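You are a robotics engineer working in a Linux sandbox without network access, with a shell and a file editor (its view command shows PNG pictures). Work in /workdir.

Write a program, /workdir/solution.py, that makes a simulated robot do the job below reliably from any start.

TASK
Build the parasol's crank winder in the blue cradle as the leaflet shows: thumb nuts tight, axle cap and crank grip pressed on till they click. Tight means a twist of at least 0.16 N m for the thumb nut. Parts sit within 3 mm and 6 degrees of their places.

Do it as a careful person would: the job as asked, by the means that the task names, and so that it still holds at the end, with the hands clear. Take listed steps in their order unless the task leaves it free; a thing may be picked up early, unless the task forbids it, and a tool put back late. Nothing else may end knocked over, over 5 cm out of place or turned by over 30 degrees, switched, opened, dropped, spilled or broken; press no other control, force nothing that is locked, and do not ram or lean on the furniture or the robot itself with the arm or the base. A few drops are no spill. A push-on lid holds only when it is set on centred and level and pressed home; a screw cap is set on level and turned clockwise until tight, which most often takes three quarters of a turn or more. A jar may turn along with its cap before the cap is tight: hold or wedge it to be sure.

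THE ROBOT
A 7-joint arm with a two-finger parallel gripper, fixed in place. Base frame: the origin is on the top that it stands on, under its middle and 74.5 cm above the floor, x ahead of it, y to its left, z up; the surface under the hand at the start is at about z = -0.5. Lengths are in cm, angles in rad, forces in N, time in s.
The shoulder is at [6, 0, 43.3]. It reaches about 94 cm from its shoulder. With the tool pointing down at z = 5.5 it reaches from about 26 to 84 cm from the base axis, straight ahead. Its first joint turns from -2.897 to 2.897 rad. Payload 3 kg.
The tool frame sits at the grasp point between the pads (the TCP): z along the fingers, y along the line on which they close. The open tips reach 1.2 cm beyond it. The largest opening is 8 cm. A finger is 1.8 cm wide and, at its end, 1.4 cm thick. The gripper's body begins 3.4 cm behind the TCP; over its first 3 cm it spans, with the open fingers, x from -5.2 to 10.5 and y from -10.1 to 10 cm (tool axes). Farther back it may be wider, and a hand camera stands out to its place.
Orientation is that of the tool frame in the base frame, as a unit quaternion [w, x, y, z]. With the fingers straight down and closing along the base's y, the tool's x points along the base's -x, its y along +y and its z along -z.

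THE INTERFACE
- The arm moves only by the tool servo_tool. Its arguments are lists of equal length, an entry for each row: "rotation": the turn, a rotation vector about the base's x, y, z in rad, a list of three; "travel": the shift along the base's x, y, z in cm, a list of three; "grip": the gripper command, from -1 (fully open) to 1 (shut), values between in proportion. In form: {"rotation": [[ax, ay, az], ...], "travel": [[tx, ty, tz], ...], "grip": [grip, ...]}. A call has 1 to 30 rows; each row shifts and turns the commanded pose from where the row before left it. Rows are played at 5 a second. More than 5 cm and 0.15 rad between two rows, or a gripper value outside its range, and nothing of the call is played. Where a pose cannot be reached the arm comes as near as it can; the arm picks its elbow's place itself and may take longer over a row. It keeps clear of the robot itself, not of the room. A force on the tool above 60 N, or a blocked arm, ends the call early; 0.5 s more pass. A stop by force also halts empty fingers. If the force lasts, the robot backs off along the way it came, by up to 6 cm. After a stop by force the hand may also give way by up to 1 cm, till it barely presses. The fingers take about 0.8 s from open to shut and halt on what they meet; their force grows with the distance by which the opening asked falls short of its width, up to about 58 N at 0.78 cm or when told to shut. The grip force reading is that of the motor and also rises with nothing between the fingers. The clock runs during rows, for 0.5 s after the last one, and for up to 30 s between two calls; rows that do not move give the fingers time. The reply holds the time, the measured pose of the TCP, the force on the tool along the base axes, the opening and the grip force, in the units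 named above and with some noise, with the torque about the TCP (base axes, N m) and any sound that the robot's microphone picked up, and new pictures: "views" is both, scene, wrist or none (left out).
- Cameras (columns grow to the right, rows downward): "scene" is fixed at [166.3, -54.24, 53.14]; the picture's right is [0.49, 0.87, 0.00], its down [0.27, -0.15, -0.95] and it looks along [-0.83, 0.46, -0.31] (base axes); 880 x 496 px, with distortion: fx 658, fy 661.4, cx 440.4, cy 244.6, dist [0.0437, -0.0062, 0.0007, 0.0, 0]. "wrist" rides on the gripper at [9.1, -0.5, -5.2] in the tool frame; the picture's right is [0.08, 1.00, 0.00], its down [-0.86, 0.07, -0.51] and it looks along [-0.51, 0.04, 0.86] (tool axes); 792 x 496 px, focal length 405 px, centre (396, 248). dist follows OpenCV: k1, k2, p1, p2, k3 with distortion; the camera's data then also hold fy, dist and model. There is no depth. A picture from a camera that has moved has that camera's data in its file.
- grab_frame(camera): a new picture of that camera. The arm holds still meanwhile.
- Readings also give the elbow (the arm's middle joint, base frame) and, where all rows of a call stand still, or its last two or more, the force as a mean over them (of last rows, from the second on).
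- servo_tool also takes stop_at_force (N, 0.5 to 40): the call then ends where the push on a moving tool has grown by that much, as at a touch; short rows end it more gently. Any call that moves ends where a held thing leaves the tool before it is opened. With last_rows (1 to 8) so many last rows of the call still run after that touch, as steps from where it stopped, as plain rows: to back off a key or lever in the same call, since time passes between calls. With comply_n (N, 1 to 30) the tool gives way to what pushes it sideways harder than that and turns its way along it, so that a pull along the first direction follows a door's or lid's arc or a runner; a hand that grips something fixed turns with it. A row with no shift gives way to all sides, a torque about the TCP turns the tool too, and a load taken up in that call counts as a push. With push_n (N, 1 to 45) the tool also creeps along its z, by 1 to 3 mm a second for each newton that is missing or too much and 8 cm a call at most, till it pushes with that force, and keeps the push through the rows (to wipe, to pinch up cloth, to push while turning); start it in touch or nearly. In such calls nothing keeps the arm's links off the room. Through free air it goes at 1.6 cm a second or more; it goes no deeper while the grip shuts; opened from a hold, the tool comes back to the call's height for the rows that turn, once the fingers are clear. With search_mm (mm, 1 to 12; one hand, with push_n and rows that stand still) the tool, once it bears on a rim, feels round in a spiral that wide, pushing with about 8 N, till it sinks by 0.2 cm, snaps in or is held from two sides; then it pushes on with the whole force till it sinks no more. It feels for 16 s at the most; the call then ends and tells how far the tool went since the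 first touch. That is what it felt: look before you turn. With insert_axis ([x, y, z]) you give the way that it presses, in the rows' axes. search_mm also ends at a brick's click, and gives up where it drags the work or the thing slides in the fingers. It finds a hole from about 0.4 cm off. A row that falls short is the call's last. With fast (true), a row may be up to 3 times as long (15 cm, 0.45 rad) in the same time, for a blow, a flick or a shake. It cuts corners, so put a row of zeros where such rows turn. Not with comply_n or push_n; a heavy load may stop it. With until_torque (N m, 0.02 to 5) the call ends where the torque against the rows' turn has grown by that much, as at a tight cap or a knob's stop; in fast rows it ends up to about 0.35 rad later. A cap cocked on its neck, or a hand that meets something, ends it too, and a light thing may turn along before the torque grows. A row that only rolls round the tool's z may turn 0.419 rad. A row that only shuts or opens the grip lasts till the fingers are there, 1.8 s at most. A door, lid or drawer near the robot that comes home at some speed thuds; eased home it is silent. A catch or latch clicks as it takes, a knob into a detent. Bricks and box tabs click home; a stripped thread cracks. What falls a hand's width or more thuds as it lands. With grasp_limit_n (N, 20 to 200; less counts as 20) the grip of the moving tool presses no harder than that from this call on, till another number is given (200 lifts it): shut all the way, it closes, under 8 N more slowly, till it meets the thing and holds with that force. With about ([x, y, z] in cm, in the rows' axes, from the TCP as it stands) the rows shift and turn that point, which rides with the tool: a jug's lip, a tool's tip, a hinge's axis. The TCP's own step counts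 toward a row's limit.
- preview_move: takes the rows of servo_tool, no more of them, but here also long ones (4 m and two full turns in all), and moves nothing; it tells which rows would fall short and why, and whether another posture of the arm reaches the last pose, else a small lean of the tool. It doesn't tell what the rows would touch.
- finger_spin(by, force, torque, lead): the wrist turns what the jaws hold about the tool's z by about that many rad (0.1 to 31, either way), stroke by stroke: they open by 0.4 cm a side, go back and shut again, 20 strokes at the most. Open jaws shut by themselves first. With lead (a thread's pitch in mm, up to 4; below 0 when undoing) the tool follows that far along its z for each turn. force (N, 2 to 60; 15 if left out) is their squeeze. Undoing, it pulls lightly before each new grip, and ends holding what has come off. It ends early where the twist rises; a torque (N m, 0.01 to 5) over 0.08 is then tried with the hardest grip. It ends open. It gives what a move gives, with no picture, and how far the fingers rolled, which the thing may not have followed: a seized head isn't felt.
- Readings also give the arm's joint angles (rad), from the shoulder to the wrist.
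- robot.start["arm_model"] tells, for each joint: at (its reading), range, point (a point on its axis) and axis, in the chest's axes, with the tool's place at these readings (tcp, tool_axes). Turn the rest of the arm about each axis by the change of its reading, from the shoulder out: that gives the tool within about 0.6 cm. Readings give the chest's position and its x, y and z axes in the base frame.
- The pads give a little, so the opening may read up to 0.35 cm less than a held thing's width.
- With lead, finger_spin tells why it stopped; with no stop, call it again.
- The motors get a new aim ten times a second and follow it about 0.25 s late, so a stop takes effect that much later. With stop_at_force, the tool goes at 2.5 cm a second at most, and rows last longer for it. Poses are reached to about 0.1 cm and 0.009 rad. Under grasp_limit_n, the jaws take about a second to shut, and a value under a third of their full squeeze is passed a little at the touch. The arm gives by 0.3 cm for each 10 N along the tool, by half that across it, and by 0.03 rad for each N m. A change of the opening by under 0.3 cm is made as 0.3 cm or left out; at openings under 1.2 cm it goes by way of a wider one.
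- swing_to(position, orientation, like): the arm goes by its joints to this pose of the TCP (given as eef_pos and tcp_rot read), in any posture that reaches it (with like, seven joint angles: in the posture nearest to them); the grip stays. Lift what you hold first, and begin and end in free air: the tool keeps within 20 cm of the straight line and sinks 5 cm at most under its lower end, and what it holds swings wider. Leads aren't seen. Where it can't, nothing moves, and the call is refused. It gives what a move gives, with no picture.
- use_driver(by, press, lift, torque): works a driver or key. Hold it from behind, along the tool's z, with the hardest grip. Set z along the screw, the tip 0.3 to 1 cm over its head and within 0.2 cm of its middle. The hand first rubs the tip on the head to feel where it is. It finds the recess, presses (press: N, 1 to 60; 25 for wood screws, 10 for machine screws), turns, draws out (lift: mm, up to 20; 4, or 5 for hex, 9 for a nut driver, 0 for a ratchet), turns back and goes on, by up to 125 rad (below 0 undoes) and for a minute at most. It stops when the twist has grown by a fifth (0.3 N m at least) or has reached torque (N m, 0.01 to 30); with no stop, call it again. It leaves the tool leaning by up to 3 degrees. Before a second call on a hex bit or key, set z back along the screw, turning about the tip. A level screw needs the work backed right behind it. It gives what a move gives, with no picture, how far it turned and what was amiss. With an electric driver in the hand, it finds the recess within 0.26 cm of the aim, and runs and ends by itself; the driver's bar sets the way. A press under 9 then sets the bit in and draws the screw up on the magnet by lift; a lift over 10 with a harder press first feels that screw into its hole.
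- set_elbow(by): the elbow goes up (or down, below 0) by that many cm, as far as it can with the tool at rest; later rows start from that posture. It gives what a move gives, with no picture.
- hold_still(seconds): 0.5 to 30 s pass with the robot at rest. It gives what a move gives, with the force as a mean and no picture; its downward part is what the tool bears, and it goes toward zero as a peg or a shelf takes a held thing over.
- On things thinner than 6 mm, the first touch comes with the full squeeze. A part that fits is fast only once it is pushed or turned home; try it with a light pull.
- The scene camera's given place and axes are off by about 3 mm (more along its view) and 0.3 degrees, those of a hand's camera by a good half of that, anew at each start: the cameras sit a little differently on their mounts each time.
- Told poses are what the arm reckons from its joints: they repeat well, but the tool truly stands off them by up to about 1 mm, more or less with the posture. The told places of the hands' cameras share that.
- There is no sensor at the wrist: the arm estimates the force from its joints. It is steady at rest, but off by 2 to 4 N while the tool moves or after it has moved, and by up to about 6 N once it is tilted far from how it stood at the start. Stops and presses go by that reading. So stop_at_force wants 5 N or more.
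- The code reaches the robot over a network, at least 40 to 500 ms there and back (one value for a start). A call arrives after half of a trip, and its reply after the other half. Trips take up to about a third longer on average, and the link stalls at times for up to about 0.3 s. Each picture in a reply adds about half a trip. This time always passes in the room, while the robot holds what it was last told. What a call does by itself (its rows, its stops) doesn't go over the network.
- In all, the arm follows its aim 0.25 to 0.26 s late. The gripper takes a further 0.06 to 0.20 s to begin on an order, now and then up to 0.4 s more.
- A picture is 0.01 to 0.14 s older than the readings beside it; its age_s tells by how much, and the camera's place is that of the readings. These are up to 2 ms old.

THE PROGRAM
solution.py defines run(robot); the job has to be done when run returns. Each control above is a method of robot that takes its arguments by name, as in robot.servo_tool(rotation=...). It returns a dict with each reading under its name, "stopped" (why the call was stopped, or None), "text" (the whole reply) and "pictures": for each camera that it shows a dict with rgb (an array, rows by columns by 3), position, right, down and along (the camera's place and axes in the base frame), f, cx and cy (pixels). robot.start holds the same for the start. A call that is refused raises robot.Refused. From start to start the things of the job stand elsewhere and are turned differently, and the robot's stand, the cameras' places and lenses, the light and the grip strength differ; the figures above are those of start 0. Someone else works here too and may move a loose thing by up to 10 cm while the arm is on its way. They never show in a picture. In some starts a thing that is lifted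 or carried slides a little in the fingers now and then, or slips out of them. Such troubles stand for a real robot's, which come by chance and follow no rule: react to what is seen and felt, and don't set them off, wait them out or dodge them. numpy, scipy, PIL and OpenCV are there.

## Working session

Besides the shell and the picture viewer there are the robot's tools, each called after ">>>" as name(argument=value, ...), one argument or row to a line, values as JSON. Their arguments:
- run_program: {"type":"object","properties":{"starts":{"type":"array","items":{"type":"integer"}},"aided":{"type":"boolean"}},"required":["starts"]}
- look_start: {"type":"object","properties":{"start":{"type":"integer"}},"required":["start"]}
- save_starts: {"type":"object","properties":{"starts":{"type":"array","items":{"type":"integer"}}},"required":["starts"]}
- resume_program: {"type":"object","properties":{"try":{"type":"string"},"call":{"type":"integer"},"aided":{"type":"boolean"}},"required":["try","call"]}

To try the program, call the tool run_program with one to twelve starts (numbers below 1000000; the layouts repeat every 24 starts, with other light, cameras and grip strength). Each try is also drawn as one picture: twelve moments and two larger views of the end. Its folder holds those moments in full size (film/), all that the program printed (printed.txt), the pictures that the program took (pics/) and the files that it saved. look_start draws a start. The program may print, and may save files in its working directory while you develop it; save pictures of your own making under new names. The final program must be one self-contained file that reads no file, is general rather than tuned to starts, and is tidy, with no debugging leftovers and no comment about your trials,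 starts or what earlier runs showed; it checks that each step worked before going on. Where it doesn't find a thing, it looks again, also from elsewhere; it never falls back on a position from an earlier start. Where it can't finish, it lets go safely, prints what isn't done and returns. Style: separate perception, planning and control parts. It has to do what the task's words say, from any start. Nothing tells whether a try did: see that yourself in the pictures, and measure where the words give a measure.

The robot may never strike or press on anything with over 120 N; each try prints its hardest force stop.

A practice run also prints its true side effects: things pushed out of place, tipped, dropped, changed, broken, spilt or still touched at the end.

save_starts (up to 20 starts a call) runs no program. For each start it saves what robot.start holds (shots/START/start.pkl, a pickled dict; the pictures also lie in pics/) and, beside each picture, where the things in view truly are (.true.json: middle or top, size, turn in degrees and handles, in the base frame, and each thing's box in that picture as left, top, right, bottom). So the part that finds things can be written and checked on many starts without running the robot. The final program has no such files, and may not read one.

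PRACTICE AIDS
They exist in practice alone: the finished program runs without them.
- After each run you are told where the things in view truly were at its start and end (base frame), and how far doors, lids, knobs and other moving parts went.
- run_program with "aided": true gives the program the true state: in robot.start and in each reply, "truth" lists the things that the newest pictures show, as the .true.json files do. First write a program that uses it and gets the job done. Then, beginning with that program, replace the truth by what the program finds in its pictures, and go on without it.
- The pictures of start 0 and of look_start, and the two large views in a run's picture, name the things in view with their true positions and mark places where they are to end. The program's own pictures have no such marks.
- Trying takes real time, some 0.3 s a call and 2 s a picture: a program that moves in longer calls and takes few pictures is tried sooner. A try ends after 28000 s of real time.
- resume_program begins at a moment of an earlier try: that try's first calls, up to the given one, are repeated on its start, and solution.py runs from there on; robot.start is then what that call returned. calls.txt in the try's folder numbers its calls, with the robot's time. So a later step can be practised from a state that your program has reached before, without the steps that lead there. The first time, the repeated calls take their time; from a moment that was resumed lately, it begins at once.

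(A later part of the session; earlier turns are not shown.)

```bash
cd /workdir && cat src/e_plan.py
```

```text
# ======================================================================================
# Planning: reach, clearance and routes
# ======================================================================================

SLIDE = 1.0  # extra room under a carried part, which may slide down in the fingers


class Trouble(Exception):
    """A step did not work out."""


def pointing_down(yaw):
    """The tool's axes with the fingers down and the camera on the side given by `yaw`."""
    return np.c_[heading(yaw), np.cross(-UP, heading(yaw)), -UP]


class Kinematics:
    """The arm's reach, with its elbow up."""

    KEEP_OFF_BODY = 16.0  # from the middle of the forearm to the axis of the robot's trunk

    def __init__(self, start):
        model = start["arm_model"]
        points = np.array(model["point"])
        self.shoulder = points[0] + start["chest position"]
        self.upper, self.fore = np.linalg.norm(points[3] - points[1]), np.linalg.norm(points[4] - points[3])
        self.hand = abs((model["tcp"] - points[5]) @ model["axis"][6])
        self.offset = np.linalg.norm(np.cross(model["tcp"] - points[5], model["axis"][6]))
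        self.crook = angle_between(points[4] - points[3], model["axis"][4])
        self.range = np.array(model["range"])
        self.mid_turn = np.pi - self.range[6].mean()

    def polar(self, point):
        x, y = np.asarray(point)[:2] - self.shoulder[:2]
        return np.arctan2(y, x), np.hypot(x, y)

    def solve(self, poses):
        """For each tool pose: its slack to the nearest limit (1 is ample, below 0 out of reach), and the
        middles of balls that cover the wrist and forearm, wherever they may swing as the arm picks its posture."""
        axes, tcp = np.array([p.R for p in poses]), np.array([p.t for p in poses])
        along = axes[:, :, 2]
        flange = tcp - self.hand * along - self.shoulder
        hinge = unit(np.cross(UP, flange))
        for _ in range(4):
            out = unit(np.cross(along, hinge))
            wrist = flange - self.offset * out
            radial, span = unit(wrist * (1, 1, 0)), np.linalg.norm(wrist, axis=1)
            lateral = np.cross(UP, radial)
            opening = (self.upper ** 2 + span ** 2 - self.fore ** 2) / (2 * self.upper * span)
            pitch = np.arccos(wrist[:, 2] / span) - np.arccos(np.clip(opening, -1, 1))
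            elbow = self.upper * (radial * np.sin(pitch)[:, None] + UP * np.cos(pitch)[:, None])
            dip = np.arctan2(((wrist - elbow) * radial).sum(1), (wrist - elbow)[:, 2]) + self.crook
            forearm = radial * np.sin(dip)[:, None] + UP * np.cos(dip)[:, None]
            hinge = np.cross(forearm, along)
            hinge = unit(hinge * np.sign((hinge * lateral).sum(1))[:, None] + 0.02 * lateral)
        twist = np.arccos(np.clip((hinge * lateral).sum(1), -1, 1))
        bend = np.arctan2((np.cross(forearm, along) * hinge).sum(1), (forearm * along).sum(1))
        roll = np.arctan2((axes[:, :, 1] * out).sum(1), -(axes[:, :, 0] * out).sum(1))
        swing = np.interp(bend, (-0.5, 0, 1), (2.0, 1.0, 0.25))[:, None, None] * np.linspace(-1, 1, 5)[:, None]
        outs = out[:, None] * np.cos(swing) + np.cross(along, out)[:, None] * np.sin(swing)
        wrists = flange[:, None] - self.offset * outs
        bulge = 6.5 * np.cross(outs, along[:, None])  # the forearm passes the wrist on its left
        balls = np.concatenate([wrists + share * (elbow[:, None] - wrists) + side * bulge
                                for share, side in ((0, 0), (0.25, 0), (0.02, 1), (0.2, 0.9))], axis=1)
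        slack = np.min([
            (self.upper + self.fore - 0.15 - span) / 3,
            (span - 23) / 3,
            (np.linalg.norm(balls[..., :2], axis=2).min(1) - self.KEEP_OFF_BODY) / 2,
            (bend - self.range[5, 0] - 0.05) / 0.3,
            np.maximum((1.35 - twist) / 0.3, 0.5 - np.abs(bend)),
            (np.ptp(self.range[6]) / 2 - 0.1 - np.abs(wrap(roll - self.range[6].mean()))) / 0.4,
            (self.range[0, 1] - 0.1 - np.abs(np.arctan2(wrist[:, 1], wrist[:, 0]))) / 0.3], axis=0)
        return np.minimum(slack, 1), balls + self.shoulder

    def unroll(self, pose):
        """A tool pose as bearing, radius, height, turn and two leans, which the joints can blend."""
        bearing, radius = self.polar(pose.t)
        lean = turn_between(-UP, pose.axis)
        side = rotation(-lean) @ pose.R[:, 0]
        turn = self.mid_turn + wrap(np.arctan2(side[1], side[0]) - bearing - self.mid_turn)
        return np.array([bearing, radius, pose.t[2], turn, *(rotation(-UP * bearing) @ lean)[:2]])

    def roll_up(self, values):
        bearing, radius, z, turn = values[:4]
        lean = rotation(UP * bearing) @ (*values[4:], 0)
        x, y, _ = self.shoulder + radius * heading(bearing)
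        return Pose(rotation(lean) @ pointing_down(bearing + turn), (x, y, z))

    def blend(self, stops, stride=3.0):
        """Closely spaced poses along the stops (as given by unroll)."""
        poses = []
        for a, b in zip(stops, stops[1:]):
            bearing, radius, z, turn = np.abs(b - a)[:4]
            travel = np.linalg.norm([bearing * max(a[1], b[1]), radius, z])
            count = int(max(travel / stride, (bearing + turn + np.linalg.norm((b - a)[4:])) / 0.13)) + 1
            if not poses or np.abs(b - a).max() > 1e-3:
                poses += [self.roll_up(a + (b - a) * k / count) for k in range(1, count + 1)]
        return poses


def skin(x0, x1, y0, y1, z0, z1, step):
    """Points all over a box's faces."""
    marks = [np.linspace(a, b, int(np.ceil((b - a) / step)) + 1) for a, b in ((x0, x1), (y0, y1), (z0, z1))]
    grid = np.stack(np.meshgrid(*marks, indexing="ij"), -1)
    outer = np.ones(grid.shape[:3], bool)
    outer[1:-1, 1:-1, :-1] = False
    return grid[outer]


HAND_POINTS = np.concatenate([
    skin(-2.1, 2.1, -10.1, 10.1, -4.0, -3.4, 0.6), skin(-2.8, 2.8, -10.2, 10.2, -10.5, -6.0, 1.5),
    skin(-5.2, -3.0, -1.9, 1.9, -8.0, -4.4, 0.7), skin(2.5, 7.5, -1.0, 1.0, -7.0, -6.5, 0.7),
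    skin(6.6, 11.4, -2.2, 2.2, -8.0, -4.4, 0.8), [(*xy, z) for xy in ring(5.0, 16) for z in (-12, -16, -21, -27)],
    [(*xy, -11.5) for xy in ring(8.5, 24)]])
FINGER_POINTS = np.concatenate([
    skin(-0.5, 0.5, 0, 1.4, 1.0, 1.17, 0.35), skin(-0.88, 0.88, 0, 1.45, -0.6, 0.85, 0.4),
    skin(-1.0, 1.0, 1.2, 2.1, -1.6, -1.5, 0.45), skin(-1.1, 1.1, 1.3, 2.7, -3.4, -2.5, 0.5)])


def hand_points(opening):
    finger = FINGER_POINTS + (0, opening / 2, 0)
    return np.concatenate([HAND_POINTS, finger, finger * (1, -1, 1)])


class Relief:
    """A height map of what stands on the table, to keep the hand clear of it."""

    CELL = 0.125
    CORNER = np.array([-70.0, -112.0])
    SIZE = (1440, 1792)
    MARGINS = (0.125, 0.25, 0.5, 1.0, 2.0)
    PLATFORM = Shape(prism(rectangle(-21, 15.6, -14, 21.5), 0, 10.5))
    WALL = np.c_[rectangle(-150, 150, 20, 150), np.full(4, 200)]  # behind the leaflet, with its margin

    def __init__(self, table, bodies):
        self.table = table
        heights = np.zeros(self.SIZE, np.int16)
        slabs = [body(solid.rings[k:k + 2]).reshape(-1, 3) for body in [*bodies, Body(self.PLATFORM, Pose())]
                 for solid in body.shape.solids if not solid.hole for k in range(len(solid.rings) - 1)]
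        for slab in sorted(slabs, key=lambda s: s[:, 2].max()):
            self._draw(heights, slab)
        self.layers = [cv2.dilate(heights, disc(margin / self.CELL)) for margin in self.MARGINS]
        for layer, leaflet in itertools.product(self.layers, [body for body in bodies if body.shape is LEAFLET]):
            self._draw(layer, leaflet(self.WALL))

    def _draw(self, heights, slab):
        corners = np.round(((slab[:, :2] - self.CORNER) / self.CELL - 0.5) * 8).astype(np.int32)
        cv2.fillConvexPoly(heights, cv2.convexHull(corners[:, ::-1].copy()),
                           int(100 * (slab[:, 2].max() - self.table)), shift=3)

    def _cells(self, points):
        cells = np.clip(((points[..., :2] - self.CORNER) / self.CELL).astype(int), 0, np.array(self.SIZE) - 1)
        return cells[..., 0] * self.SIZE[1] + cells[..., 1]

    def beneath(self, points):
        """How high the things near each point stand above the table."""
        return self.layers[-1].take(self._cells(points)) / 100

    def clearance(self, points):
        """The margin that each set of points keeps to the things (0 where it touches them or the table)."""
        cells, above = self._cells(points), 100 * (points[..., 2] - self.table)
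        kept = np.zeros(points.shape[:-2])
        for margin, layer in zip(self.MARGINS, self.layers):
            ground = layer.take(cells)
            kept[(above > np.where(ground > 0, ground + 100 * (margin - self.MARGINS[0]), 5)).all(-1)] = margin
        return kept


class Planner:
    """Chooses poses and routes that the arm reaches without touching anything."""

    def __init__(self, start):
        self.kinematics = Kinematics(start)

    def assess(self, poses, relief, points, least_slack=0.0):
        """For each tool pose, the arm's slack and the clearance of `points` (tool frame) and of the arm."""
        slack, balls = self.kinematics.solve(poses)
        clearance = np.zeros(len(poses))
        girth = np.r_[np.c_[ring(6.0, 8), np.zeros(8)], np.c_[ring(4.5, 8), np.full(8, -4.5)], [-6.0 * UP]]
        for k in np.flatnonzero(slack >= least_slack):
            forearm = (balls[k][:, None] + girth).reshape(-1, 3)
            if np.r_[poses[k](HAND_POINTS), forearm][:, 2].min() > relief.table + 0.4:
                clearance[k] = relief.clearance(np.r_[poses[k](points), forearm])
        return slack, clearance

    def routes(self, start, goal, relief, points):
        """Ways from one tool pose to another, up, across and down: lowest first, those that strain the joints last."""
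        kinematics, strained = self.kinematics, []
        a, b = kinematics.unroll(start), kinematics.unroll(goal)
        at_ends = [min(relief.clearance(pose(points)), 0.125) for pose in (start, goal)]
        if flat_distance(start.t, goal.t) < 15:
            direct = kinematics.blend([a, b])
            if self.assess(direct, relief, points)[1].min() >= 1 and relief.clearance(start(points)) >= 1:
                yield direct
        rises = (0, 3, 6, 10, 15, 21, 28, 36)
        for rise, tucked in [*itertools.product(rises, (None, 68)), *itertools.product(rises[3:], [42])]:
            climbs = []
            for end in (a, b):
                over = np.r_[end[:2], max(min(a[2], b[2]) + rise, end[2]), end[3:]]
                climbs.append([end, np.r_[end[:2], min(over[2], end[2] + 4), end[3:]], over])
                if tucked:
                    over[1], over[4:] = np.clip(over[1], 34, tucked), 0
                    over[3] = np.clip(over[3], kinematics.mid_turn - 2, kinematics.mid_turn + 2)
            legs = [kinematics.blend(stops) for stops in (climbs[0], [climbs[0][-1], climbs[1][-1]], climbs[1][::-1])]
            if all(self.assess(leg, relief, points, -np.inf)[1].min() >= need
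                   for leg, need in zip(legs, (at_ends[0], 2, at_ends[1]))):
                route = [pose for leg in legs for pose in leg]
                slack = kinematics.solve(route)[0].min()
                if slack > -0.05:
                    yield route
                else:
                    strained.append((rise / 20 - slack, route))
        yield from (route for _, route in sorted(strained, key=lambda pair: pair[0]))

    def low_routes(self, start, goal, relief, points, load):
        """Ways to carry a load (points in the tool frame), best first: low, and over bare table where that can be."""
        kinematics, found = self.kinematics, []
        a, b = kinematics.unroll(start), kinematics.unroll(goal)
        for via in [(start.t + goal.t) / 2, *ring(11, 12, goal.t[:2])]:
            c = np.r_[kinematics.polar(via), b[2:]]
            c[3:] -= (b - a)[3:] * np.clip(1 - flat_distance(start.t, via) / 10, 0, 0.5)
            poses = kinematics.blend([stop * (1, 1, 0, 1, 1, 1) for stop in (a, a, c, b)], stride=1.5)
            swept = np.array([pose(points) for pose in poses])
            carried = np.array([pose(load) for pose in poses])
            below = relief.beneath(carried).max(1)
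            heights = np.maximum((relief.beneath(swept) - swept[..., 2]).max(1),
                                 below + SLIDE * (below > 0) - carried[..., 2].min(1))
            heights = ndimage.maximum_filter(heights + 1.2, 3)
            poses = [pose.shifted(UP * (relief.table + height)) for pose, height in zip(poses, heights)]
            found.append((np.sum(heights + 2 * below + 4 * (below > 0)), [start, *poses, goal]))
        for _, poses in sorted(found, key=lambda pair: pair[0]):
            route = kinematics.blend([kinematics.unroll(pose) for pose in poses], stride=2.0)
            clearance = self.assess(route, relief, points, least_slack=-1)[1]
            if clearance[np.argmax(clearance > 0):].min() > 0:
                yield route

    def viewpoints(self, target, distance, camera, relief, points, side=None, avoid=(), lowest=0.0, slant=32 * DEG):
        """Tool poses, best first, that show a point from about a distance and from a side (a yaw)."""
        bearing = self.kinematics.polar(target)[0]
        poses, costs = [], []
        for turn, lean, off_axis, stretch in itertools.product(
                np.arange(70, 381, 15) * DEG, np.array([0, 15, 30, -15]) * DEG,
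                np.array([12, 22, 32, 42]) * DEG, (1, 1.2, 1.5, 1.9, 2.5)):
            axes = rotation(-heading(bearing + np.pi / 2) * lean) @ pointing_down(bearing + turn)
            sight = axes @ (-np.sin(off_axis), 0, np.cos(off_axis))
            pose = Pose(axes, target - sight * distance * stretch - axes @ camera.t)
            if pose.t[2] < relief.table + lowest:
                continue
            cost = 3 * abs(lean) + 2 * abs(angle_between(sight, -UP) - slant) + 3 * np.log(stretch)
            cost += 0 if side is None else 0.5 * abs(wrap(bearing + turn - side))
            cost += sum(4 * max(0, 40 * DEG - angle_between(sight, target - eye)) for eye in avoid)
            poses.append(pose)
            costs.append(cost)
        for k in np.argsort(costs):
            slack, clearance = self.assess([poses[k]], relief, points)
            if slack[0] > 0.25 and clearance[0] >= 2:
                yield poses[k]

    def tour(self, points, sample, relief, hull, start):
        """A few tool poses, in a short order, whose pictures between them show the points of the table."""
        kinematics = self.kinematics
        bearings = [kinematics.polar(point)[0] for point in points]
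        poses = [kinematics.roll_up([bearing, radius, relief.table + 22, turn * DEG, 0, 0])
                 for bearing in np.linspace(min(bearings, default=0), max(bearings, default=0), 14)
                 for radius in range(30, 75, 7) for turn in (90, 135, 180, 225, 270, 360)]
        slack, clearance = self.assess(poses, relief, hull)
        poses = list(itertools.compress(poses, (slack > 0.3) & (clearance >= 2)))
        as_seen = [(sample.tool @ pose.inv)(points) for pose in poses]
        covers = np.array([sample.shows(seen, sample.blockers) & sample.frames(sample.project(seen), 25)
                           & (np.linalg.norm(seen - sample.pose.t, axis=1) < 44) for seen in as_seen])
        need, chosen = np.ones(len(points)), []
        while poses and len(chosen) < 12 and (covers @ need).max() >= 5:
            best = np.argmax(covers @ need)
            chosen.append(poses[best])
            need[covers[best]] = np.where(need[covers[best]] == 1, 0.25, 0)
        ordered = [start]
        while chosen:
            here = kinematics.unroll(ordered[-1])
            chosen.sort(key=lambda pose: np.abs(kinematics.unroll(pose) - here)[:4] @ (40, 1, 1, 25))
            ordered.append(chosen.pop(0))
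        return ordered[1:]
```

```bash
cd /workdir && cat src/g_control.py
```

```text
# ======================================================================================
# Control
# ======================================================================================


class Arm:
    """Drives the tool through poses and keeps its latest readings."""

    STILL = np.zeros(3), np.zeros(3)
    ROLL = 0.4  # the turn of one row that only rolls the tool
    GIVE = np.array([0.015, 0.015, 0.03])  # cm for each N, with the tool pointing down
    EMPTY = 0.25  # shut fingers that hold something are open by more than this

    def __init__(self, robot):
        self.robot = robot
        self.mount = Mount()
        self.held = None  # the body in the fingers, in the tool frame
        self.clicked = False
        self._read(robot.start)
        self.aim = self.pose
        self.width = self.opening
        self.camera = self.pose.inv @ self.look().told

    def _read(self, reply):
        w, x, y, z = reply["tcp_rot"]
        self.pose = Pose(Rotation.from_quat([x, y, z, w]).as_matrix(), reply["eef_pos"])
        self.opening, self.joints = reply["opening"], np.array(reply["joint angles"])
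        self.force, self.torque = np.array(reply["contact_force"]), reply["wrist_torque"][2]
        self.clicked |= any(sound in str(reply.get("heard")) for sound in ("snap", "click"))
        return reply

    @property
    def twisted(self):
        """Whether the elbow has drifted to one side, or the wrist has turned over."""
        return abs(self.joints[2]) > 0.5 or abs(self.joints[4]) > 1.6

    @property
    def cramped(self):
        """Whether the wrist has turned over so far that its joints leave it little freedom."""
        return abs(self.joints[4]) > 2.3

    @property
    def load(self):
        """What the fingers hold, in the base frame, as a list."""
        return [self.held.moved_to(self.pose @ self.held.pose)] if self.held else []

    @property
    def hull(self):
        """Points all over the hand and what it holds, in the tool frame."""
        load = [self.held(self.held.shape.bulk), self.held(self.held.shape.edges[::3, 0])] if self.held else []
        return np.concatenate([hand_points(max(self.opening, self.width)), *load])

    def _subdivide(self, poses, stride):
        """The way from the commanded pose through these poses, in steps that fit into one row each."""
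        steps = []
        for a, b in zip([self.aim, *poses], poses):
            shift, turn = a.step_to(b)
            count = int(max(np.linalg.norm(shift) / stride, np.linalg.norm(turn) / 0.145)) + 1
            steps += [a.shifted(shift * k / count).turned(turn * k / count) for k in range(1, count + 1)]
        return steps

    def _rows(self, poses):
        return [a.step_to(b) for a, b in zip([self.aim, *poses], poses)]

    def _arguments(self, rows, widths=None):
        widths = np.full(len(rows), self.width) if widths is None else np.array(widths)
        return dict(travel=[shift.tolist() for shift, _ in rows], rotation=[turn.tolist() for _, turn in rows],
                    grip=np.clip(1 - 2 * widths / FULL_OPENING, -1, 1).tolist())

    def reaches(self, poses):
        """Whether the robot's own check finds all of these poses in reach, one after the other."""
        rows = self._rows(poses[::-1][::len(poses) // 30 + 1][::-1])
        return "would fall short" not in self.robot.preview_move(**self._arguments(rows))["text"]

    def follow(self, poses, stride=4.5, **options):
        """Moves through the poses, by at most `stride` in each row; gives why it was stopped, or None."""
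        stopped = None
        while poses and not stopped:
            poses = self._subdivide(poses, stride)
            leg, poses = poses[:30], poses[30:]
            reply = self._read(self.robot.servo_tool(**self._arguments(self._rows(leg)), **options))
            stopped, fell_short = reply["stopped"], "out of reach" in reply["text"]
            self.aim = self.pose if stopped or fell_short else leg[-1]
            if fell_short and np.linalg.norm(self.pose.step_to(leg[-1]), axis=1) @ (1, 10) > 0.7:
                stopped = stopped or "out of reach"
        if self.held and ("left the tool" in str(stopped) or self.opening < self.EMPTY):
            raise Trouble("it slipped out of the fingers")
        return stopped

    def move(self, poses, gently=False):
        """Moves through poses where nothing should be in the way; `gently` is slow, and stops at a touch."""
        stopped = self.follow(poses, 0.5, stop_at_force=14) if gently else self.follow(poses)
        if stopped:
            raise Trouble(f"a move ended early ({stopped.split(';')[0]})")

    def feel(self, pose, force):
        """Creeps toward a pose until the tool is there or is pushed back with this force, then eases off."""
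        self.follow([pose], 0.2, stop_at_force=force)
        if np.linalg.norm(self.aim.t - self.pose.t) > 0.3:
            self.follow([self.pose])

    def feel_for_hole(self):
        self.follow([self.aim] * 2, push_n=10, search_mm=3, insert_axis=[0, 0, -1])
        self.aim = self.pose

    def push_down(self, home):
        """Pushes straight down, harder and harder, till something clicks or the tool sinks no more; then eases off.

        At the height `home`, a light push is enough to tell that it sinks no more.
        """
        start, rest, push = self.aim, self.force, np.zeros(3)
        for _ in range(14):
            height = self.pose.t[2]
            stopped = self.follow([self.aim.shifted(self.GIVE * np.maximum(push - 53 * UP, -11))], 0.06)
            push = self.force - rest
            note("push", push[2], height - self.pose.t[2], push[:2], self.clicked)
            firm = push[2] > (18 if self.pose.t[2] < home + 0.05 else 48)
            if stopped or self.clicked or (firm and self.pose.t[2] > height - 0.03):
                break
        self.follow([Pose(start.R, [*start.t[:2], self.pose.t[2] + 0.3])], 0.15)

    def settle(self, pose, within=0.03, tries=4):
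        """Nudges the tool until its measured pose is the one asked."""
        if np.linalg.norm(self.aim.step_to(pose)) > 0.01:
            self.follow([pose])
        for _ in range(tries):
            shift, turn = self.pose.step_to(pose)
            if np.linalg.norm(shift * (1, 1, 0.5)) < within and np.linalg.norm(turn) < 0.006:
                break
            self.follow([self.aim.shifted(0.6 * shift).turned(0.6 * turn)])
        self.aim = pose

    def raise_elbow(self):
        self._read(self.robot.set_elbow(by=30))

    def untwist(self, bearing, roll):
        """Swings the arm into the posture with upper arm and forearm in one upright plane; needs free air."""
        _, pitch, twist, elbow, wrist, bend, _ = self.joints
        like = np.array([bearing, pitch * np.cos(twist), 0, elbow, 0, bend * np.cos(wrist), roll]).tolist()
        x, y, z, w = Rotation.from_matrix(self.aim.R).as_quat().tolist()
        with contextlib.suppress(self.robot.Refused):
            self._read(self.robot.swing_to(position=self.aim.t.tolist(), orientation=[w, x, y, z], like=like))
            self.aim = self.pose

    def set_width(self, width):
        """Opens or shuts the fingers, with their full force; gives the opening."""
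        self.width = min(width, FULL_OPENING)
        self._read(self.robot.servo_tool(**self._arguments([self.STILL]), grasp_limit_n=200))
        return self.opening

    def twirl(self, rolls, advance):
        """One quick clockwise stroke on a free-running nut, with a grip so light that it slips when the nut seats."""
        forth, back = ([(np.zeros(3), self.aim.axis * self.ROLL * way)] * rolls for way in (1, -1))
        rows = [self.STILL, (self.aim.axis * advance, np.zeros(3)), *forth, self.STILL, *back]
        widths = [0] * (rolls + 2) + [self.width] * (rolls + 1)
        stopped = self._read(self.robot.servo_tool(**self._arguments(rows, widths), grasp_limit_n=20))["stopped"]
        self.aim = self.pose if stopped else self.aim @ Pose.at(z=advance)
        if stopped:
            raise Trouble(f"a stroke was {stopped}")

    def tighten(self, torque):
        """One slow clockwise stroke with the hardest grip, till a nut resists with about this torque.

        Gives the torque that the nut then bears at rest: what the reading loses as the fingers let go.
        """
        start, width = self.aim, self.width
        self.set_width(0)
        self.follow([start @ Pose.at(yaw=angle) for angle in np.linspace(0.1, 2.8, 28)], until_torque=torque)
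        self.follow([self.aim @ Pose.at(yaw=0.06)] * 3)
        loaded = self.torque
        self.set_width(width)
        borne = loaded - self.torque
        note("tighten", (start.inv @ self.pose).yaw, borne)
        self.move([start])
        return borne

    def look(self):
        """A wrist picture."""
        picture = self.robot.grab_frame(camera="wrist")["pictures"]["wrist"]
        return View(picture, self.mount, self.pose, [Body(jaws(round(self.opening, 1)), self.pose), *self.load])

    def look_from_afar(self):
        """A picture of the fixed camera."""
        return View(self.robot.grab_frame(camera="scene")["pictures"]["scene"], Mount())
```

View /workdir/view/a.png

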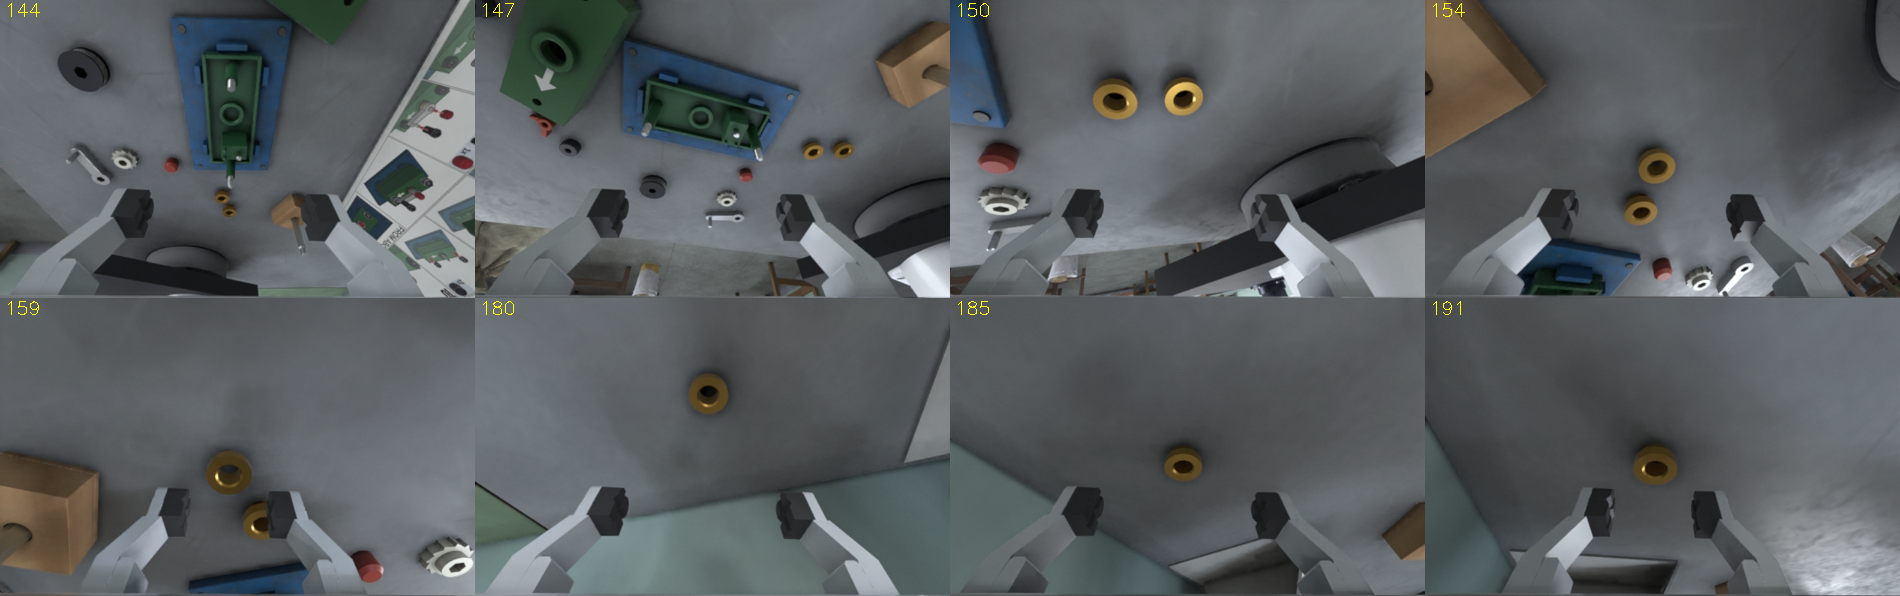

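```bash
cd /workdir && awk '{if($4!="preview_move")n++; if(n>=140 && n<=202) printf "%s(%s) %s %s; ", $1,n,$2,$4}' runs/052_start2401/calls.txt; cat > /tmp/probe.py <<'E'
def run(robot):
    r = robot.grab_frame(camera="scene")
    h = robot.hold_still(seconds=0.5)
    print(h["eef_pos"], h["tcp_rot"], h["joint angles"], h["elbow"])
    print(robot.start["text"][:500])
    print([t for t in r["truth"] if "leaflet" in str(t)])
E
cp /tmp/probe.py solution.py
```

```text
187(140) 298.3 servo_tool; 188(141) 299.0 servo_tool; 189(142) 299.8 servo_tool; 190(143) 300.6 servo_tool; 191(144) 301.4 servo_tool; 192(145) 303.5 servo_tool; 193(146) 305.3 servo_tool; 194(147) 307.0 servo_tool; 195(148) 308.8 servo_tool; 196(149) 310.6 servo_tool; 197(150) 313.1 servo_tool; 198(151) 314.1 servo_tool; 199(151) 314.3 preview_move; 200(152) 315.8 servo_tool; 201(153) 315.8 grab_frame; 202(153) 316.0 preview_move; 203(154) 318.8 servo_tool; 204(155) 318.9 grab_frame; 205(155) 319.6 preview_move; 206(156) 323.1 servo_tool; 207(157) 323.2 grab_frame; 208(157) 323.4 preview_move; 209(158) 326.2 servo_tool; 210(159) 326.3 grab_frame; 211(159) 328.7 preview_move; 212(159) 328.8 preview_move; 213(159) 328.9 preview_move; 214(160) 335.1 servo_tool; 215(161) 335.1 grab_frame; 216(162) 337.7 servo_tool; 217(163) 338.5 servo_tool; 218(164) 339.3 servo_tool; 219(165) 340.3 servo_tool; 220(166) 341.5 servo_tool; 221(166) 341.7 preview_move; 222(167) 344.0 servo_tool; 223(168) 350.6 servo_tool; 224(169) 352.0 servo_tool; 225(170) 352.1 grab_frame; 226(171) 353.1 servo_tool; 227(172) 356.4 servo_tool; 228(173) 357.3 servo_tool; 229(174) 358.9 servo_tool; 230(174) 359.1 preview_move; 231(175) 360.6 servo_tool; 232(176) 360.6 grab_frame; 233(176) 360.9 preview_move; 234(177) 363.6 servo_tool; 235(178) 363.7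 grab_frame; 236(178) 364.4 preview_move; 237(179) 366.7 servo_tool; 238(180) 366.8 grab_frame; 239(180) 367.0 preview_move; 240(181) 369.8 servo_tool; 241(182) 369.9 grab_frame; 242(182) 372.4 preview_move; 243(182) 372.5 preview_move; 244(182) 372.6 preview_move; 245(183) 376.8 servo_tool; 246(184) 376.9 grab_frame; 247(185) 378.6 servo_tool; 248(186) 379.4 servo_tool; 249(187) 380.2 servo_tool; 250(188) 381.1 servo_tool; 251(189) 382.8 servo_tool; 252(189) 383.0 preview_move; 253(190) 387.6 servo_tool; 254(191) 387.7 grab_frame; 255(192) 389.0 servo_tool; 256(193) 389.8 servo_tool; 257(194) 390.5 servo_tool; 258(195) 391.3 servo_tool; 259(196) 396.9 servo_tool; 260(197) 397.9 servo_tool; 261(198) 399.1 servo_tool; 262(198) 399.3 preview_move; 263(199) 400.2 servo_tool; 264(200) 400.3 grab_frame; 265(200) 400.5 preview_move; 266(201) 403.3 servo_tool; 267(202) 403.4 grab_frame; 268(202) 404.3 preview_move; 
```

```bash
cd /workdir && grep grab_frame runs/052_start2401/calls.txt | sed -n 29,37p; sed -n 112,203p runs/052_start2401/calls.txt | awk '{printf "%s %s %s; ",$1,$2,$4}'
```

```text
121 205.1 s grab_frame
124 208.2 s grab_frame
127 211.8 s grab_frame
130 214.9 s grab_frame
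135 223.9 s grab_frame
154 253.6 s grab_frame
158 257.8 s grab_frame
164 264.0 s grab_frame
173 281.6 s grab_frame
112 194.7 servo_tool; 113 195.4 servo_tool; 114 196.2 servo_tool; 115 198.9 servo_tool; 116 200.3 servo_tool; 117 201.5 servo_tool; 118 201.7 preview_move; 119 203.3 servo_tool; 120 205.0 set_elbow; 121 205.1 grab_frame; 122 205.3 preview_move; 123 208.1 servo_tool; 124 208.2 grab_frame; 125 209.2 preview_move; 126 211.7 servo_tool; 127 211.8 grab_frame; 128 212.1 preview_move; 129 214.8 servo_tool; 130 214.9 grab_frame; 131 219.2 preview_move; 132 219.3 preview_move; 133 219.4 preview_move; 134 223.8 servo_tool; 135 223.9 grab_frame; 136 225.6 servo_tool; 137 226.4 servo_tool; 138 227.1 servo_tool; 139 228.3 servo_tool; 140 229.3 servo_tool; 141 229.5 preview_move; 142 230.9 servo_tool; 143 237.5 servo_tool; 144 240.9 servo_tool; 145 243.4 servo_tool; 146 244.9 servo_tool; 147 246.0 servo_tool; 148 246.2 preview_move; 149 248.7 servo_tool; 150 250.2 set_elbow; 151 250.4 preview_move; 152 252.5 servo_tool; 153 253.6 set_elbow; 154 253.6 grab_frame; 155 253.8 preview_move; 156 256.6 servo_tool; 157 257.8 set_elbow; 158 257.8 grab_frame; 159 259.3 preview_move; 160 259.4 preview_move; 161 259.5 preview_move; 162 262.6 servo_tool; 163 263.9 set_elbow; 164 264.0 grab_frame; 165 265.8 servo_tool; 166 266.9 servo_tool; 167 267.9 servo_tool; 168 268.5 preview_move; 169 269.9 servo_tool; 170 276.4 servo_tool; 171 280.0 servo_tool; 172 281.6 servo_tool; 173 281.6 grab_frame; 174 282.8 servo_tool; 175 283.6 servo_tool; 176 284.4 servo_tool; 177 285.1 servo_tool; 178 285.9 servo_tool; 179 288.0 servo_tool; 180 289.8 servo_tool; 181 291.2 servo_tool; 182 292.4 servo_tool; 183 292.6 preview_move; 184 294.1 servo_tool; 185 295.7 servo_tool; 186 297.3 servo_tool; 187 298.3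 servo_tool; 188 299.0 servo_tool; 189 299.8 servo_tool; 190 300.6 servo_tool; 191 301.4 servo_tool; 192 303.5 servo_tool; 193 305.3 servo_tool; 194 307.0 servo_tool; 195 308.8 servo_tool; 196 310.6 servo_tool; 197 313.1 servo_tool; 198 314.1 servo_tool; 199 314.3 preview_move; 200 315.8 servo_tool; 201 315.8 grab_frame; 202 316.0 preview_move; 203 318.8 servo_tool; 
```

>>> resume_program(
  try="052_start2401",
  call=143,
  aided=true,
)

```text
start 2401: the program ran to its end; ended at 239 s after 2 calls; force stops 0; side effects: cw bush1 is still touched; picture: runs/055_start2401/film.png
truly, at the start (base frame, cm): green winder case middle [19.6, -17.0, 3.3], turned -82.0 degrees; brass bush middle [32.5, 6.8, 0.6], turned 174.0 degrees; hex axle middle [35.7, -7.1, 4.7], turned -90.0 degrees; cord spool middle [44.0, 30.2, 0.7], turned 13.0 degrees; ratchet wheel middle [32.4, 23.7, 0.5], turned -94.0 degrees; red pawl middle [61.7, 30.5, 0.4], turned -164.0 degrees; green hood middle [62.4, 17.9, 2.4], turned 93.0 degrees; brass bush middle [29.4, 3.5, 0.6], turned 28.0 degrees; crank arm middle [28.4, 27.8, 1.3], turned 43.0 degrees; thumb nut middle [70.3, 20.7, 0.5], turned -152.0 degrees; thumb nut middle [57.5, 31.7, 0.5], turned -83.0 degrees; red axle cap middle [35.0, 17.2, 0.6], turned -51.0 degrees; crank grip middle [81.1, 1.3, 1.0], turned 153.0 degrees; leaflet middle [57.3, -16.3, 12.7], turned -150.0 degrees; wooden axle block middle [35.7, -7.1, 1.2], turned -179.0 degrees
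truly, at the end (base frame, cm): green winder case middle [47.7, 13.8, 4.2], turned -150.0 degrees; brass bush middle [32.5, 6.8, 0.6], turned 174.0 degrees; hex axle middle [35.7, -7.1, 4.7], turned -90.0 degrees; cord spool middle [44.0, 30.2, 0.7], turned 13.0 degrees; ratchet wheel middle [32.4, 23.7, 0.5], turned -94.0 degrees; red pawl middle [61.7, 30.5, 0.4], turned -164.0 degrees; green hood middle [62.4, 17.9, 2.4], turned 93.0 degrees; brass bush middle [21.2, -26.1, 1.8], turned 0.0 degrees; crank arm middle [28.4, 27.8, 1.3], turned 43.0 degrees; thumb nut middle [70.3, 20.7, 0.5], turned -152.0 degrees; thumb nut middle [57.5, 31.7, 0.5], turned -83.0 degrees; red axle cap middle [35.0, 17.2, 0.6], turned -51.0 degrees; crank grip middle [81.1, 1.3, 1.0], turned 153.0 degrees; wooden axle block middle [35.7, -7.1, 1.2], turned -179.0 degrees; leaflet middle [57.3, -16.3, 12.7], turned -150.0 degrees
[21.4, -26.08, 2.63] [-0.117, 0.115, 0.986, 0.012] [-0.367, 0.735, -0.274, 2.604, 1.154, 0.105, -1.522] [30.5, -11.77, 61.4]
time: 237.5
eef_pos: [21.4, -26.12, 2.64]
tcp_rot: [-0.117, 0.115, 0.986, 0.011]
contact_force: [0.1, -1.1, -2.0]
wrist_torque: [0.2, 0.02, 0.14]
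opening: 2.54
gripper_force: 40.4
joint angles: [-0.367, 0.735, -0.274, 2.604, 1.154, 0.105, -1.522]
elbow: [30.5, -11.77, 61.4]
joints allow a turn about the tool's z of: [3.665, -4.014]
chest position: [0.01, -0.0, 43.3]
chest axes: [[1.0, -0.0001, 0.0], [0.0001, 1.0, 0.0], [0.0, 0.0, 1.0]]
[{'name': 'leaflet', 'centre': [57.3, -16.3, 12.7], 'size': [40.9, 18.8, 25.8], 'yaw': -150.0, 'tilt': 0, 'foot_top_z': [-0.2, 25.7]}]
```

>>> resume_program(
  try="052_start2401",
  call=169,
  aided=true,
)

```text
start 2401: the program ran to its end; ended at 271 s after 2 calls; force stops 0; side effects: cw bush1 is still touched; picture: runs/056_start2401/film.png
truly, at the start (base frame, cm): green winder case middle [19.6, -17.0, 3.3], turned -82.0 degrees; brass bush middle [32.5, 6.8, 0.6], turned 174.0 degrees; hex axle middle [35.7, -7.1, 4.7], turned -90.0 degrees; cord spool middle [44.0, 30.2, 0.7], turned 13.0 degrees; ratchet wheel middle [32.4, 23.7, 0.5], turned -94.0 degrees; red pawl middle [61.7, 30.5, 0.4], turned -164.0 degrees; green hood middle [62.4, 17.9, 2.4], turned 93.0 degrees; brass bush middle [29.4, 3.5, 0.6], turned 28.0 degrees; crank arm middle [28.4, 27.8, 1.3], turned 43.0 degrees; thumb nut middle [70.3, 20.7, 0.5], turned -152.0 degrees; thumb nut middle [57.5, 31.7, 0.5], turned -83.0 degrees; red axle cap middle [35.0, 17.2, 0.6], turned -51.0 degrees; crank grip middle [81.1, 1.3, 1.0], turned 153.0 degrees; leaflet middle [57.3, -16.3, 12.7], turned -150.0 degrees; wooden axle block middle [35.7, -7.1, 1.2], turned -179.0 degrees
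truly, at the end (base frame, cm): green winder case middle [47.7, 13.8, 4.2], turned -150.0 degrees; brass bush middle [32.5, 6.8, 0.6], turned 174.0 degrees; hex axle middle [35.7, -7.1, 4.7], turned -90.0 degrees; cord spool middle [44.0, 30.2, 0.7], turned 13.0 degrees; ratchet wheel middle [32.4, 23.7, 0.5], turned -94.0 degrees; red pawl middle [61.7, 30.5, 0.4], turned -164.0 degrees; green hood middle [62.4, 17.9, 2.4], turned 93.0 degrees; brass bush middle [25.9, -33.0, 2.6], turned 8.0 degrees; crank arm middle [28.4, 27.8, 1.3], turned 43.0 degrees; thumb nut middle [70.3, 20.7, 0.5], turned -152.0 degrees; thumb nut middle [57.5, 31.7, 0.5], turned -83.0 degrees; red axle cap middle [35.0, 17.2, 0.6], turned -51.0 degrees; crank grip middle [81.1, 1.3, 1.0], turned 153.0 degrees; wooden axle block middle [35.7, -7.1, 1.2], turned -179.0 degrees; leaflet middle [58.5, -16.5, 12.7], turned -147.0 degrees
[25.94, -32.97, 4.1] [-0.002, -0.353, 0.935, 0.0] [1.211, -0.822, -2.536, 2.431, -1.607, 0.435, -0.602] [0.6, -27.67, 59.8]
time: 269.9
eef_pos: [25.95, -32.95, 4.09]
tcp_rot: [-0.002, -0.353, 0.935, 0.0]
contact_force: [0.2, 0.4, -1.9]
wrist_torque: [-0.11, -0.21, -0.16]
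opening: 2.56
gripper_force: 40.4
joint angles: [1.211, -0.824, -2.536, 2.431, -1.607, 0.435, -0.6]
elbow: [0.6, -27.67, 59.8]
joints allow a turn about the tool's z of: [2.618, -2.967]
chest position: [0.01, -0.0, 43.3]
chest axes: [[1.0, 0.0, 0.0], [0.0, 1.0, 0.0], [0.0, 0.0, 1.0]]
[{'name': 'leaflet', 'centre': [58.5, -16.5, 12.7], 'size': [40.9, 18.8, 25.8], 'yaw': -147.0, 'tilt': 0, 'foot_top_z': [-0.2, 25.7]}]
```

```bash
cd /workdir && cat src/f_grasp.py
```

```text
# ======================================================================================
# Planning: the leaflet's steps, and how to hold each part
# ======================================================================================

PAD_MIDDLE, PAD_HALF, PAD_ROUNDING = 0.33, 0.44, 0.44
FULL_OPENING = 8.0
ALL_ROUND = range(0, 180, 15)
TILTS = np.arange(-49, 50, 7) * DEG
UPRIGHT = 14 * DEG


class Pinch:
    """Where the pads hold an upright part: the point between their tips, and the ways (degrees) they may close."""

    def __init__(self, width, tips, yaws=ALL_ROUND):
        self.width, self.tips, self.yaws = width, tips, yaws

    def on(self, body):
        return [(body(self.tips), body.pose.yaw + yaw * DEG, self.width * body.scale) for yaw in self.yaws]


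def any_pinches(body, askew=0.2, cell=0.1):
    """All level pinches (tips, yaw, width) on a body however it lies, whose two contacts are at most so far askew."""
    points = body(body.shape.skin)
    along = body.pose.R[:, 0] if abs(body.pose.axis[2]) > 0.95 else body.pose.axis
    for yaw in np.arctan2(along[1], along[0]) + np.array(ALL_ROUND) * DEG:
        frame = Pose.at(*body.middle[:2], body.lowest, yaw) @ Pose.at(y=-body.radius - 1)
        local = frame.inv(points)
        cells = tuple(np.maximum(np.round(local[:, 1:] / cell), 0).astype(int).T)
        sides = np.full((2, cells[0].max() + 10, cells[1].max() + 10), -99, np.float32)
        np.maximum.at(sides[0], cells, local[:, 0])
        np.maximum.at(sides[1], cells, -local[:, 0])
        front, back = (cv2.dilate(side, disc(1.0 / cell)) for side in sides)
        opposed = cv2.dilate(sum(cv2.dilate(side, disc(askew / 2 / cell)) for side in sides), disc(0.5 / cell))
        firm = (opposed > 0.3) & (opposed > front + back - 0.08)
        depth = ndimage.distance_transform_edt(firm) * (np.arange(firm.shape[1]) * cell >= 1.0)
        for _ in range(5):
            i, j = np.unravel_index(np.argmax(depth), depth.shape)
            if depth[i, j] > 0:
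                tips = frame([(front[i, j] - back[i, j]) / 2, i * cell, j * cell - pad_depth(UP)])
                yield tips, yaw, front[i, j] + back[i, j]
                depth[max(i - 3, 0):i + 4, max(j - 3, 0):j + 4] = 0


def pad_depth(way):
    """How far a pad reaches from its middle in a direction given in the tool frame."""
    return PAD_HALF * (abs(way[0]) + abs(way[2])) + PAD_ROUNDING


class Grasp:
    """A hold on a part: the tool's pose in the part's frame, the width between the pads, and their room."""

    def __init__(self, hold, width, room, cost):
        self.hold, self.width, self.cost = hold, width, cost
        self.opening = min(width + 2 * room, FULL_OPENING)


def holds(body, table, pinches, axis=UP, tilts=(0,)):
    """The grasps with these pinches that the part and the table leave room for: along an axis, or tilted from it."""
    lean, itself, weight = rotation(turn_between(UP, axis)), Relief(table, [body]), body(body.shape.bulk.mean(0))
    for (tips, yaw, width), flip, tilt in itertools.product(pinches, (0, np.pi), tilts):
        axes = lean @ rotation(heading(yaw) * tilt) @ pointing_down(yaw + flip + np.pi / 2)
        pads = Pose(axes, tips + UP * pad_depth(axes[2]))
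        tool = pads @ Pose.at(z=-PAD_MIDDLE)
        if width <= FULL_OPENING - 0.6 and itself.clearance(tool(hand_points(width + 1.4))):
            yield Grasp(body.pose.inv @ tool, width, 0, 2 * tilt ** 2 + 0.4 * np.linalg.norm(pads.t - weight))


def hover_over(tool, body):
    """The tool drawn back until its tips are clear of what lies between them."""
    points = tool.inv(body(body.shape.bulk))
    return tool @ Pose.at(z=min(points[np.abs(points[:, 0]) < 1.5, 2].min(initial=0) - 2.2, -2.5))


class Step:
    """One step of the leaflet: a part and its seat on an earlier one, its host.

    The part meets its guide `entry` above the seat; one that is screwed or pressed on comes to rest `short` of it.
    """

    def __init__(self, name, shape, host, seat, entry, *pinches, short=0.0):
        self.name, self.shape, self.host, self.seat = name, shape, host, np.array(seat)
        self.entry, self.pinches, self.short = entry, pinches, short
        self.slender = shape in (AXLE, GRIP)  # better taken lying than stood up on the table

    def ways_down(self):
        """Directions in the part that may point down as it is put aside, and how awkwardly each leaves it."""
        shape, downs, costs = self.shape, [], []
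        corners = shape.edges[:, 0] - shape.bulk.mean(0)
        for rest in shape.rests:
            spins = shape.folds or 36
            too_wide = np.ptp(corners @ np.cross(rest.R[2], UP)) > FULL_OPENING - 1.5 and not self.slender
            cost = 8 * abs(angle_between(rest.axis, UP) - self.slender * np.pi / 2) + 8 * too_wide
            for spin, lean in itertools.product(range(spins), np.array([0, 10, 20, 40, 60, 74]) * DEG):
                down = rotation(UP * 2 * np.pi * spin / spins) @ -rest.R[2]
                leaning = cone(down, lean, 16 if lean else 1)
                if lean:  # only to those sides from which it sinks back
                    farther = cone(down, lean + min(0.3 * lean, 8 * DEG), 16)
                    leaning = leaning[(corners @ farther.T).max(0) > (corners @ leaning.T).max(0)]
                downs.extend(leaning)
                costs.extend([cost + 10 * lean + 2 * min(lean, 20 * DEG)] * len(leaning))
        return np.array(downs), np.array(costs)

    def rightings(self, body, grasps):
        """For each grasp, best first: a cost, the grasp, and the best pose over the origin to leave the part in."""
        downs, awkwardness = self.ways_down()
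        corners = body.shape.edges[:, 0] * body.scale
        depths, options = (corners[ConvexHull(corners).vertices] @ downs.T).max(0), []
        for grasp in grasps:
            hand = grasp.hold(hand_points(grasp.width + 1))
            fall = np.maximum((hand[ConvexHull(hand).vertices] @ downs.T).max(0) + 0.08 - depths, 0)
            _, sideways, ahead = (downs @ grasp.hold.R).T
            costs = grasp.cost + awkwardness + 6 * fall + 6 * np.abs(sideways) + 1 - ahead
            costs[(ahead < np.cos(56 * DEG)) | (fall > 0.7)] = np.inf
            k = np.argmin(costs)
            axes = rotation(turn_between(downs[k], -UP))
            place = [*(-body.scale * axes @ body.shape.middle)[:2], depths[k] + fall[k]]
            options.append((costs[k], grasp, Pose(axes, place)))
        return sorted((option for option in options if option[0] < np.inf), key=lambda option: option[0])


STEPS = [
    Step("case", CASE, CRADLE, (0, 0, PLATE_TOP), 1.15, *[Pinch(5.6, (x, 0, 0.2), [90]) for x in (0, -0.7, 0.7, -1.3)]),
    Step("lower bush", BUSH, CASE, (*AXLE_AT, 0.6), 0.8, Pinch(2.5, (0, 0, 0.95)), short=0.7),
    Step("axle", AXLE, CASE, (*AXLE_AT, 0.6), 1.4, Pinch(1.04, (0, 0, 4.6), [0, 60, 120])),
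    Step("spool", SPOOL, CASE, (*AXLE_AT, 2.0), 6.8, Pinch(4.0, (0, 0, 0.15))),
    Step("ratchet wheel", RATCHET, CASE, (*AXLE_AT, 3.6), 5.2, Pinch(2.2, (0, 0, 0.78))),
    Step("pawl", PAWL, CASE, (*PAWL_AT, 3.61), 1.15, Pinch(2.75, (0, -0.615, 0.2), [90])),
    Step("hood", HOOD, CASE, (0, 0, 1.4), 7.4, Pinch(5.6, (0, 0, 2.5), [90])),
    Step("first thumb nut", NUT, CASE, (*STUDS_AT[0], 5.4), 1.1, Pinch(2.2, (0, 0, 0.2)), short=0.6),
    Step("second thumb nut", NUT, CASE, (*STUDS_AT[1], 5.4), 1.1, Pinch(2.2, (0, 0, 0.2)), short=0.6),
    Step("upper bush", BUSH, HOOD, (*AXLE_AT, 4.1), 3.3, Pinch(2.5, (0, 0, 0.95)), short=0.7),
    Step("crank arm", CRANK, HOOD, (*AXLE_AT, 5.5), 1.9, Pinch(2.51, (0, 0, 0.15), [90])),
    Step("axle cap", CAP, HOOD, (*AXLE_AT, 6.5), 0.9, Pinch(2.0, (0, 0, 0.3)), short=0.3),
    Step("crank grip", GRIP, CRANK, (CRANK_THROW, 0, 1.0), 1.8, Pinch(2.38, (0, 0, 1.9)), short=0.3),
]


class GraspPlanner(Planner):
    """Chooses how to hold a part so that it can be both taken and put down."""

    def rate(self, poses, relief, opening):
        """A cost for how tight these tool poses are, in reach and in room; infinite where they can't be taken."""
        slack, clearance = self.assess(poses, relief, hand_points(opening))
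        return 2 * (1 - slack.min()) ** 2 + 0.15 / clearance.min() if clearance.min() > 0 else np.inf

    def grasps(self, body, relief, candidates):
        """Those of these grasps that can take a body where it lies, best first."""
        found = []
        for grasp in candidates:
            tool = body.pose @ grasp.hold
            for room in (0.7, 0.35):
                cost = self.rate([tool, hover_over(tool, body), tool.shifted(3 * UP)], relief, grasp.width + 2 * room)
                if cost < np.inf:
                    found.append(Grasp(grasp.hold, grasp.width, room, grasp.cost + cost + 0.2 / room))
                    break
        return sorted(found, key=lambda grasp: grasp.cost)

    def any_grasps(self, body, relief):
        """The grasps that can take a body however it lies, best first; askew ones only if there are no others."""
        candidates = (holds(body, relief.table, any_pinches(body, askew), tilts=TILTS) for askew in (0.2, 0.6))
        return next(filter(None, (self.grasps(body, relief, some) for some in candidates)), [])

    def fittings(self, step, body, seat, relief):
        """Grasps that take a part straight to its seat, each with the part's pose there, best first."""
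        if body.tilt < UPRIGHT:
            pinches = [place for pinch in step.pinches for place in pinch.on(body)]
            grasps = self.grasps(body, relief, holds(body, relief.table, pinches, body.pose.axis))
        else:
            grasps = self.any_grasps(body, relief) if step.slender else []
        turns, found = step.shape.folds or 24, []
        for grasp in grasps:
            slant = angle_between(grasp.hold.axis, -UP)
            for goal in [seat @ Pose.at(yaw=2 * np.pi * k / turns) for k in range(turns) if slant < 57 * DEG]:
                tool = goal @ grasp.hold
                drop = self.drop(step, tool, relief, grasp.width)
                way_down = [tool.shifted(UP * z) for z in (step.entry + 2, drop + min(step.short, 0.3) + 0.1)]
                cost = self.rate(way_down, relief, grasp.width + 0.8)
                found.append((grasp.cost + cost + drop + 4 * slant ** 2, grasp, goal))
        return [(grasp, goal) for cost, grasp, goal in sorted(found, key=lambda option: option[0]) if cost < np.inf]

    def drop(self, step, tool, relief, width):
        """How far above its seat a part that slides down the axle must be let go, for the hand to touch nothing."""
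        if step.entry < 5:
            return 0.0
        heights = np.arange(0, 4, 0.1)
        clear = relief.clearance(tool(hand_points(width + 0.8)) + (heights[:, None, None] - 0.1) * UP) > 0
        return float(heights[np.argmax(clear)])

    def free_spots(self, body, ground, relief):
        """Roomy places in easy reach, best first, within the patch of table outlined by `ground`."""
        outline = ConvexHull(ground[:, :2]).equations
        marks = [np.arange(low, high, 2.0) for low, high in zip(ground.min(0)[:2], ground.max(0)[:2])]
        spots = np.array([(x, y, relief.table) for x, y in itertools.product(*marks)])
        spots = spots[(spots[:, :2] @ outline[:, :2].T + outline[:, 2]).max(1) < -body.radius / 2]
        room = np.zeros(len(spots))
        for radius in np.arange(0, body.radius + 10, 2.0):
            circle = np.c_[ring(radius, 36), np.full(36, 0.5 + max(0, radius - body.radius - 3))]
            room += (room == radius) * 2 * (relief.clearance(spots[:, None] + circle) >= 2)
        radius = np.linalg.norm((spots - self.kinematics.shoulder)[:, :2], axis=1)
        handy = np.clip(radius, 56 if body.tilt > 0.2 else 38, 66)
        cost = np.linalg.norm(spots - body.middle, axis=1) / 10 + np.abs(radius - handy) - room
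        cost[room < body.radius / 2] = np.inf
        if body.tilt < 0.1:  # an upright part is moved only because its place is bad
            cost[np.linalg.norm((spots - body.middle)[:, :2], axis=1) < 5] += 10
        while np.isfinite(cost.min(initial=np.inf)):
            yield spots[np.argmin(cost)]
            cost[np.linalg.norm(spots - spots[np.argmin(cost)], axis=1) < 7] = np.inf

    def settings_down(self, step, body, seat, grasps, ground, relief):
        """Grasps, each with a pose on the table, that leave a part more upright or easier to get at, best first."""
        spots = list(itertools.islice(self.free_spots(body, ground, relief), 6))
        other_side, second_best = heading(self.kinematics.polar(body.middle)[0] + 50 * DEG) @ body.pose.R, []
        for _, grasp, pose in step.rightings(body, grasps)[:80]:
            stays_fallen = body.tilt > UPRIGHT and angle_between(pose.R[2], body.pose.R[2]) < UPRIGHT
            for goal in self.placings(body.moved_to(pose), grasp, spots, relief, other_side if stays_fallen else UP):
                if self.fittings(step, body.moved_to(goal), seat, relief):
                    yield grasp, goal
                else:
                    second_best.append((grasp, goal))
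            if len(second_best) > 10:
                break
        yield from second_best

    def lettings_go(self, body, hull, ground, relief):
        """Tool poses that leave a held part on the table, with the fingers straight down, however it comes to lie."""
        for spot in self.free_spots(body, ground, relief):
            tool = self.kinematics.roll_up([*self.kinematics.polar(spot), 0, np.pi, 0, 0])
            yield tool.shifted(UP * (relief.table - tool(hull)[:, 2].min()))

    def placings(self, body, grasp, spots, relief, side):
        """For each spot where there is room, the handiest way to turn a held part there: with a side to the robot."""
        for spot in spots:
            away = heading(self.kinematics.polar(spot)[0])
            goals = [Pose.at(*spot, yaw) @ body.pose for yaw in np.arange(0, 360, 20) * DEG]
            goals = [goal for goal in goals if relief.clearance(body.moved_to(goal)(body.shape.bulk) + 0.2 * UP) >= 1]
            costs = [self.rate([(goal @ grasp.hold).shifted(UP * z) for z in (0, 6)], relief, grasp.width + 1)
                     + 3 * away @ goal.R @ side for goal in goals]
            if min(costs, default=np.inf) < np.inf:
                yield goals[np.argmin(costs)]
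```

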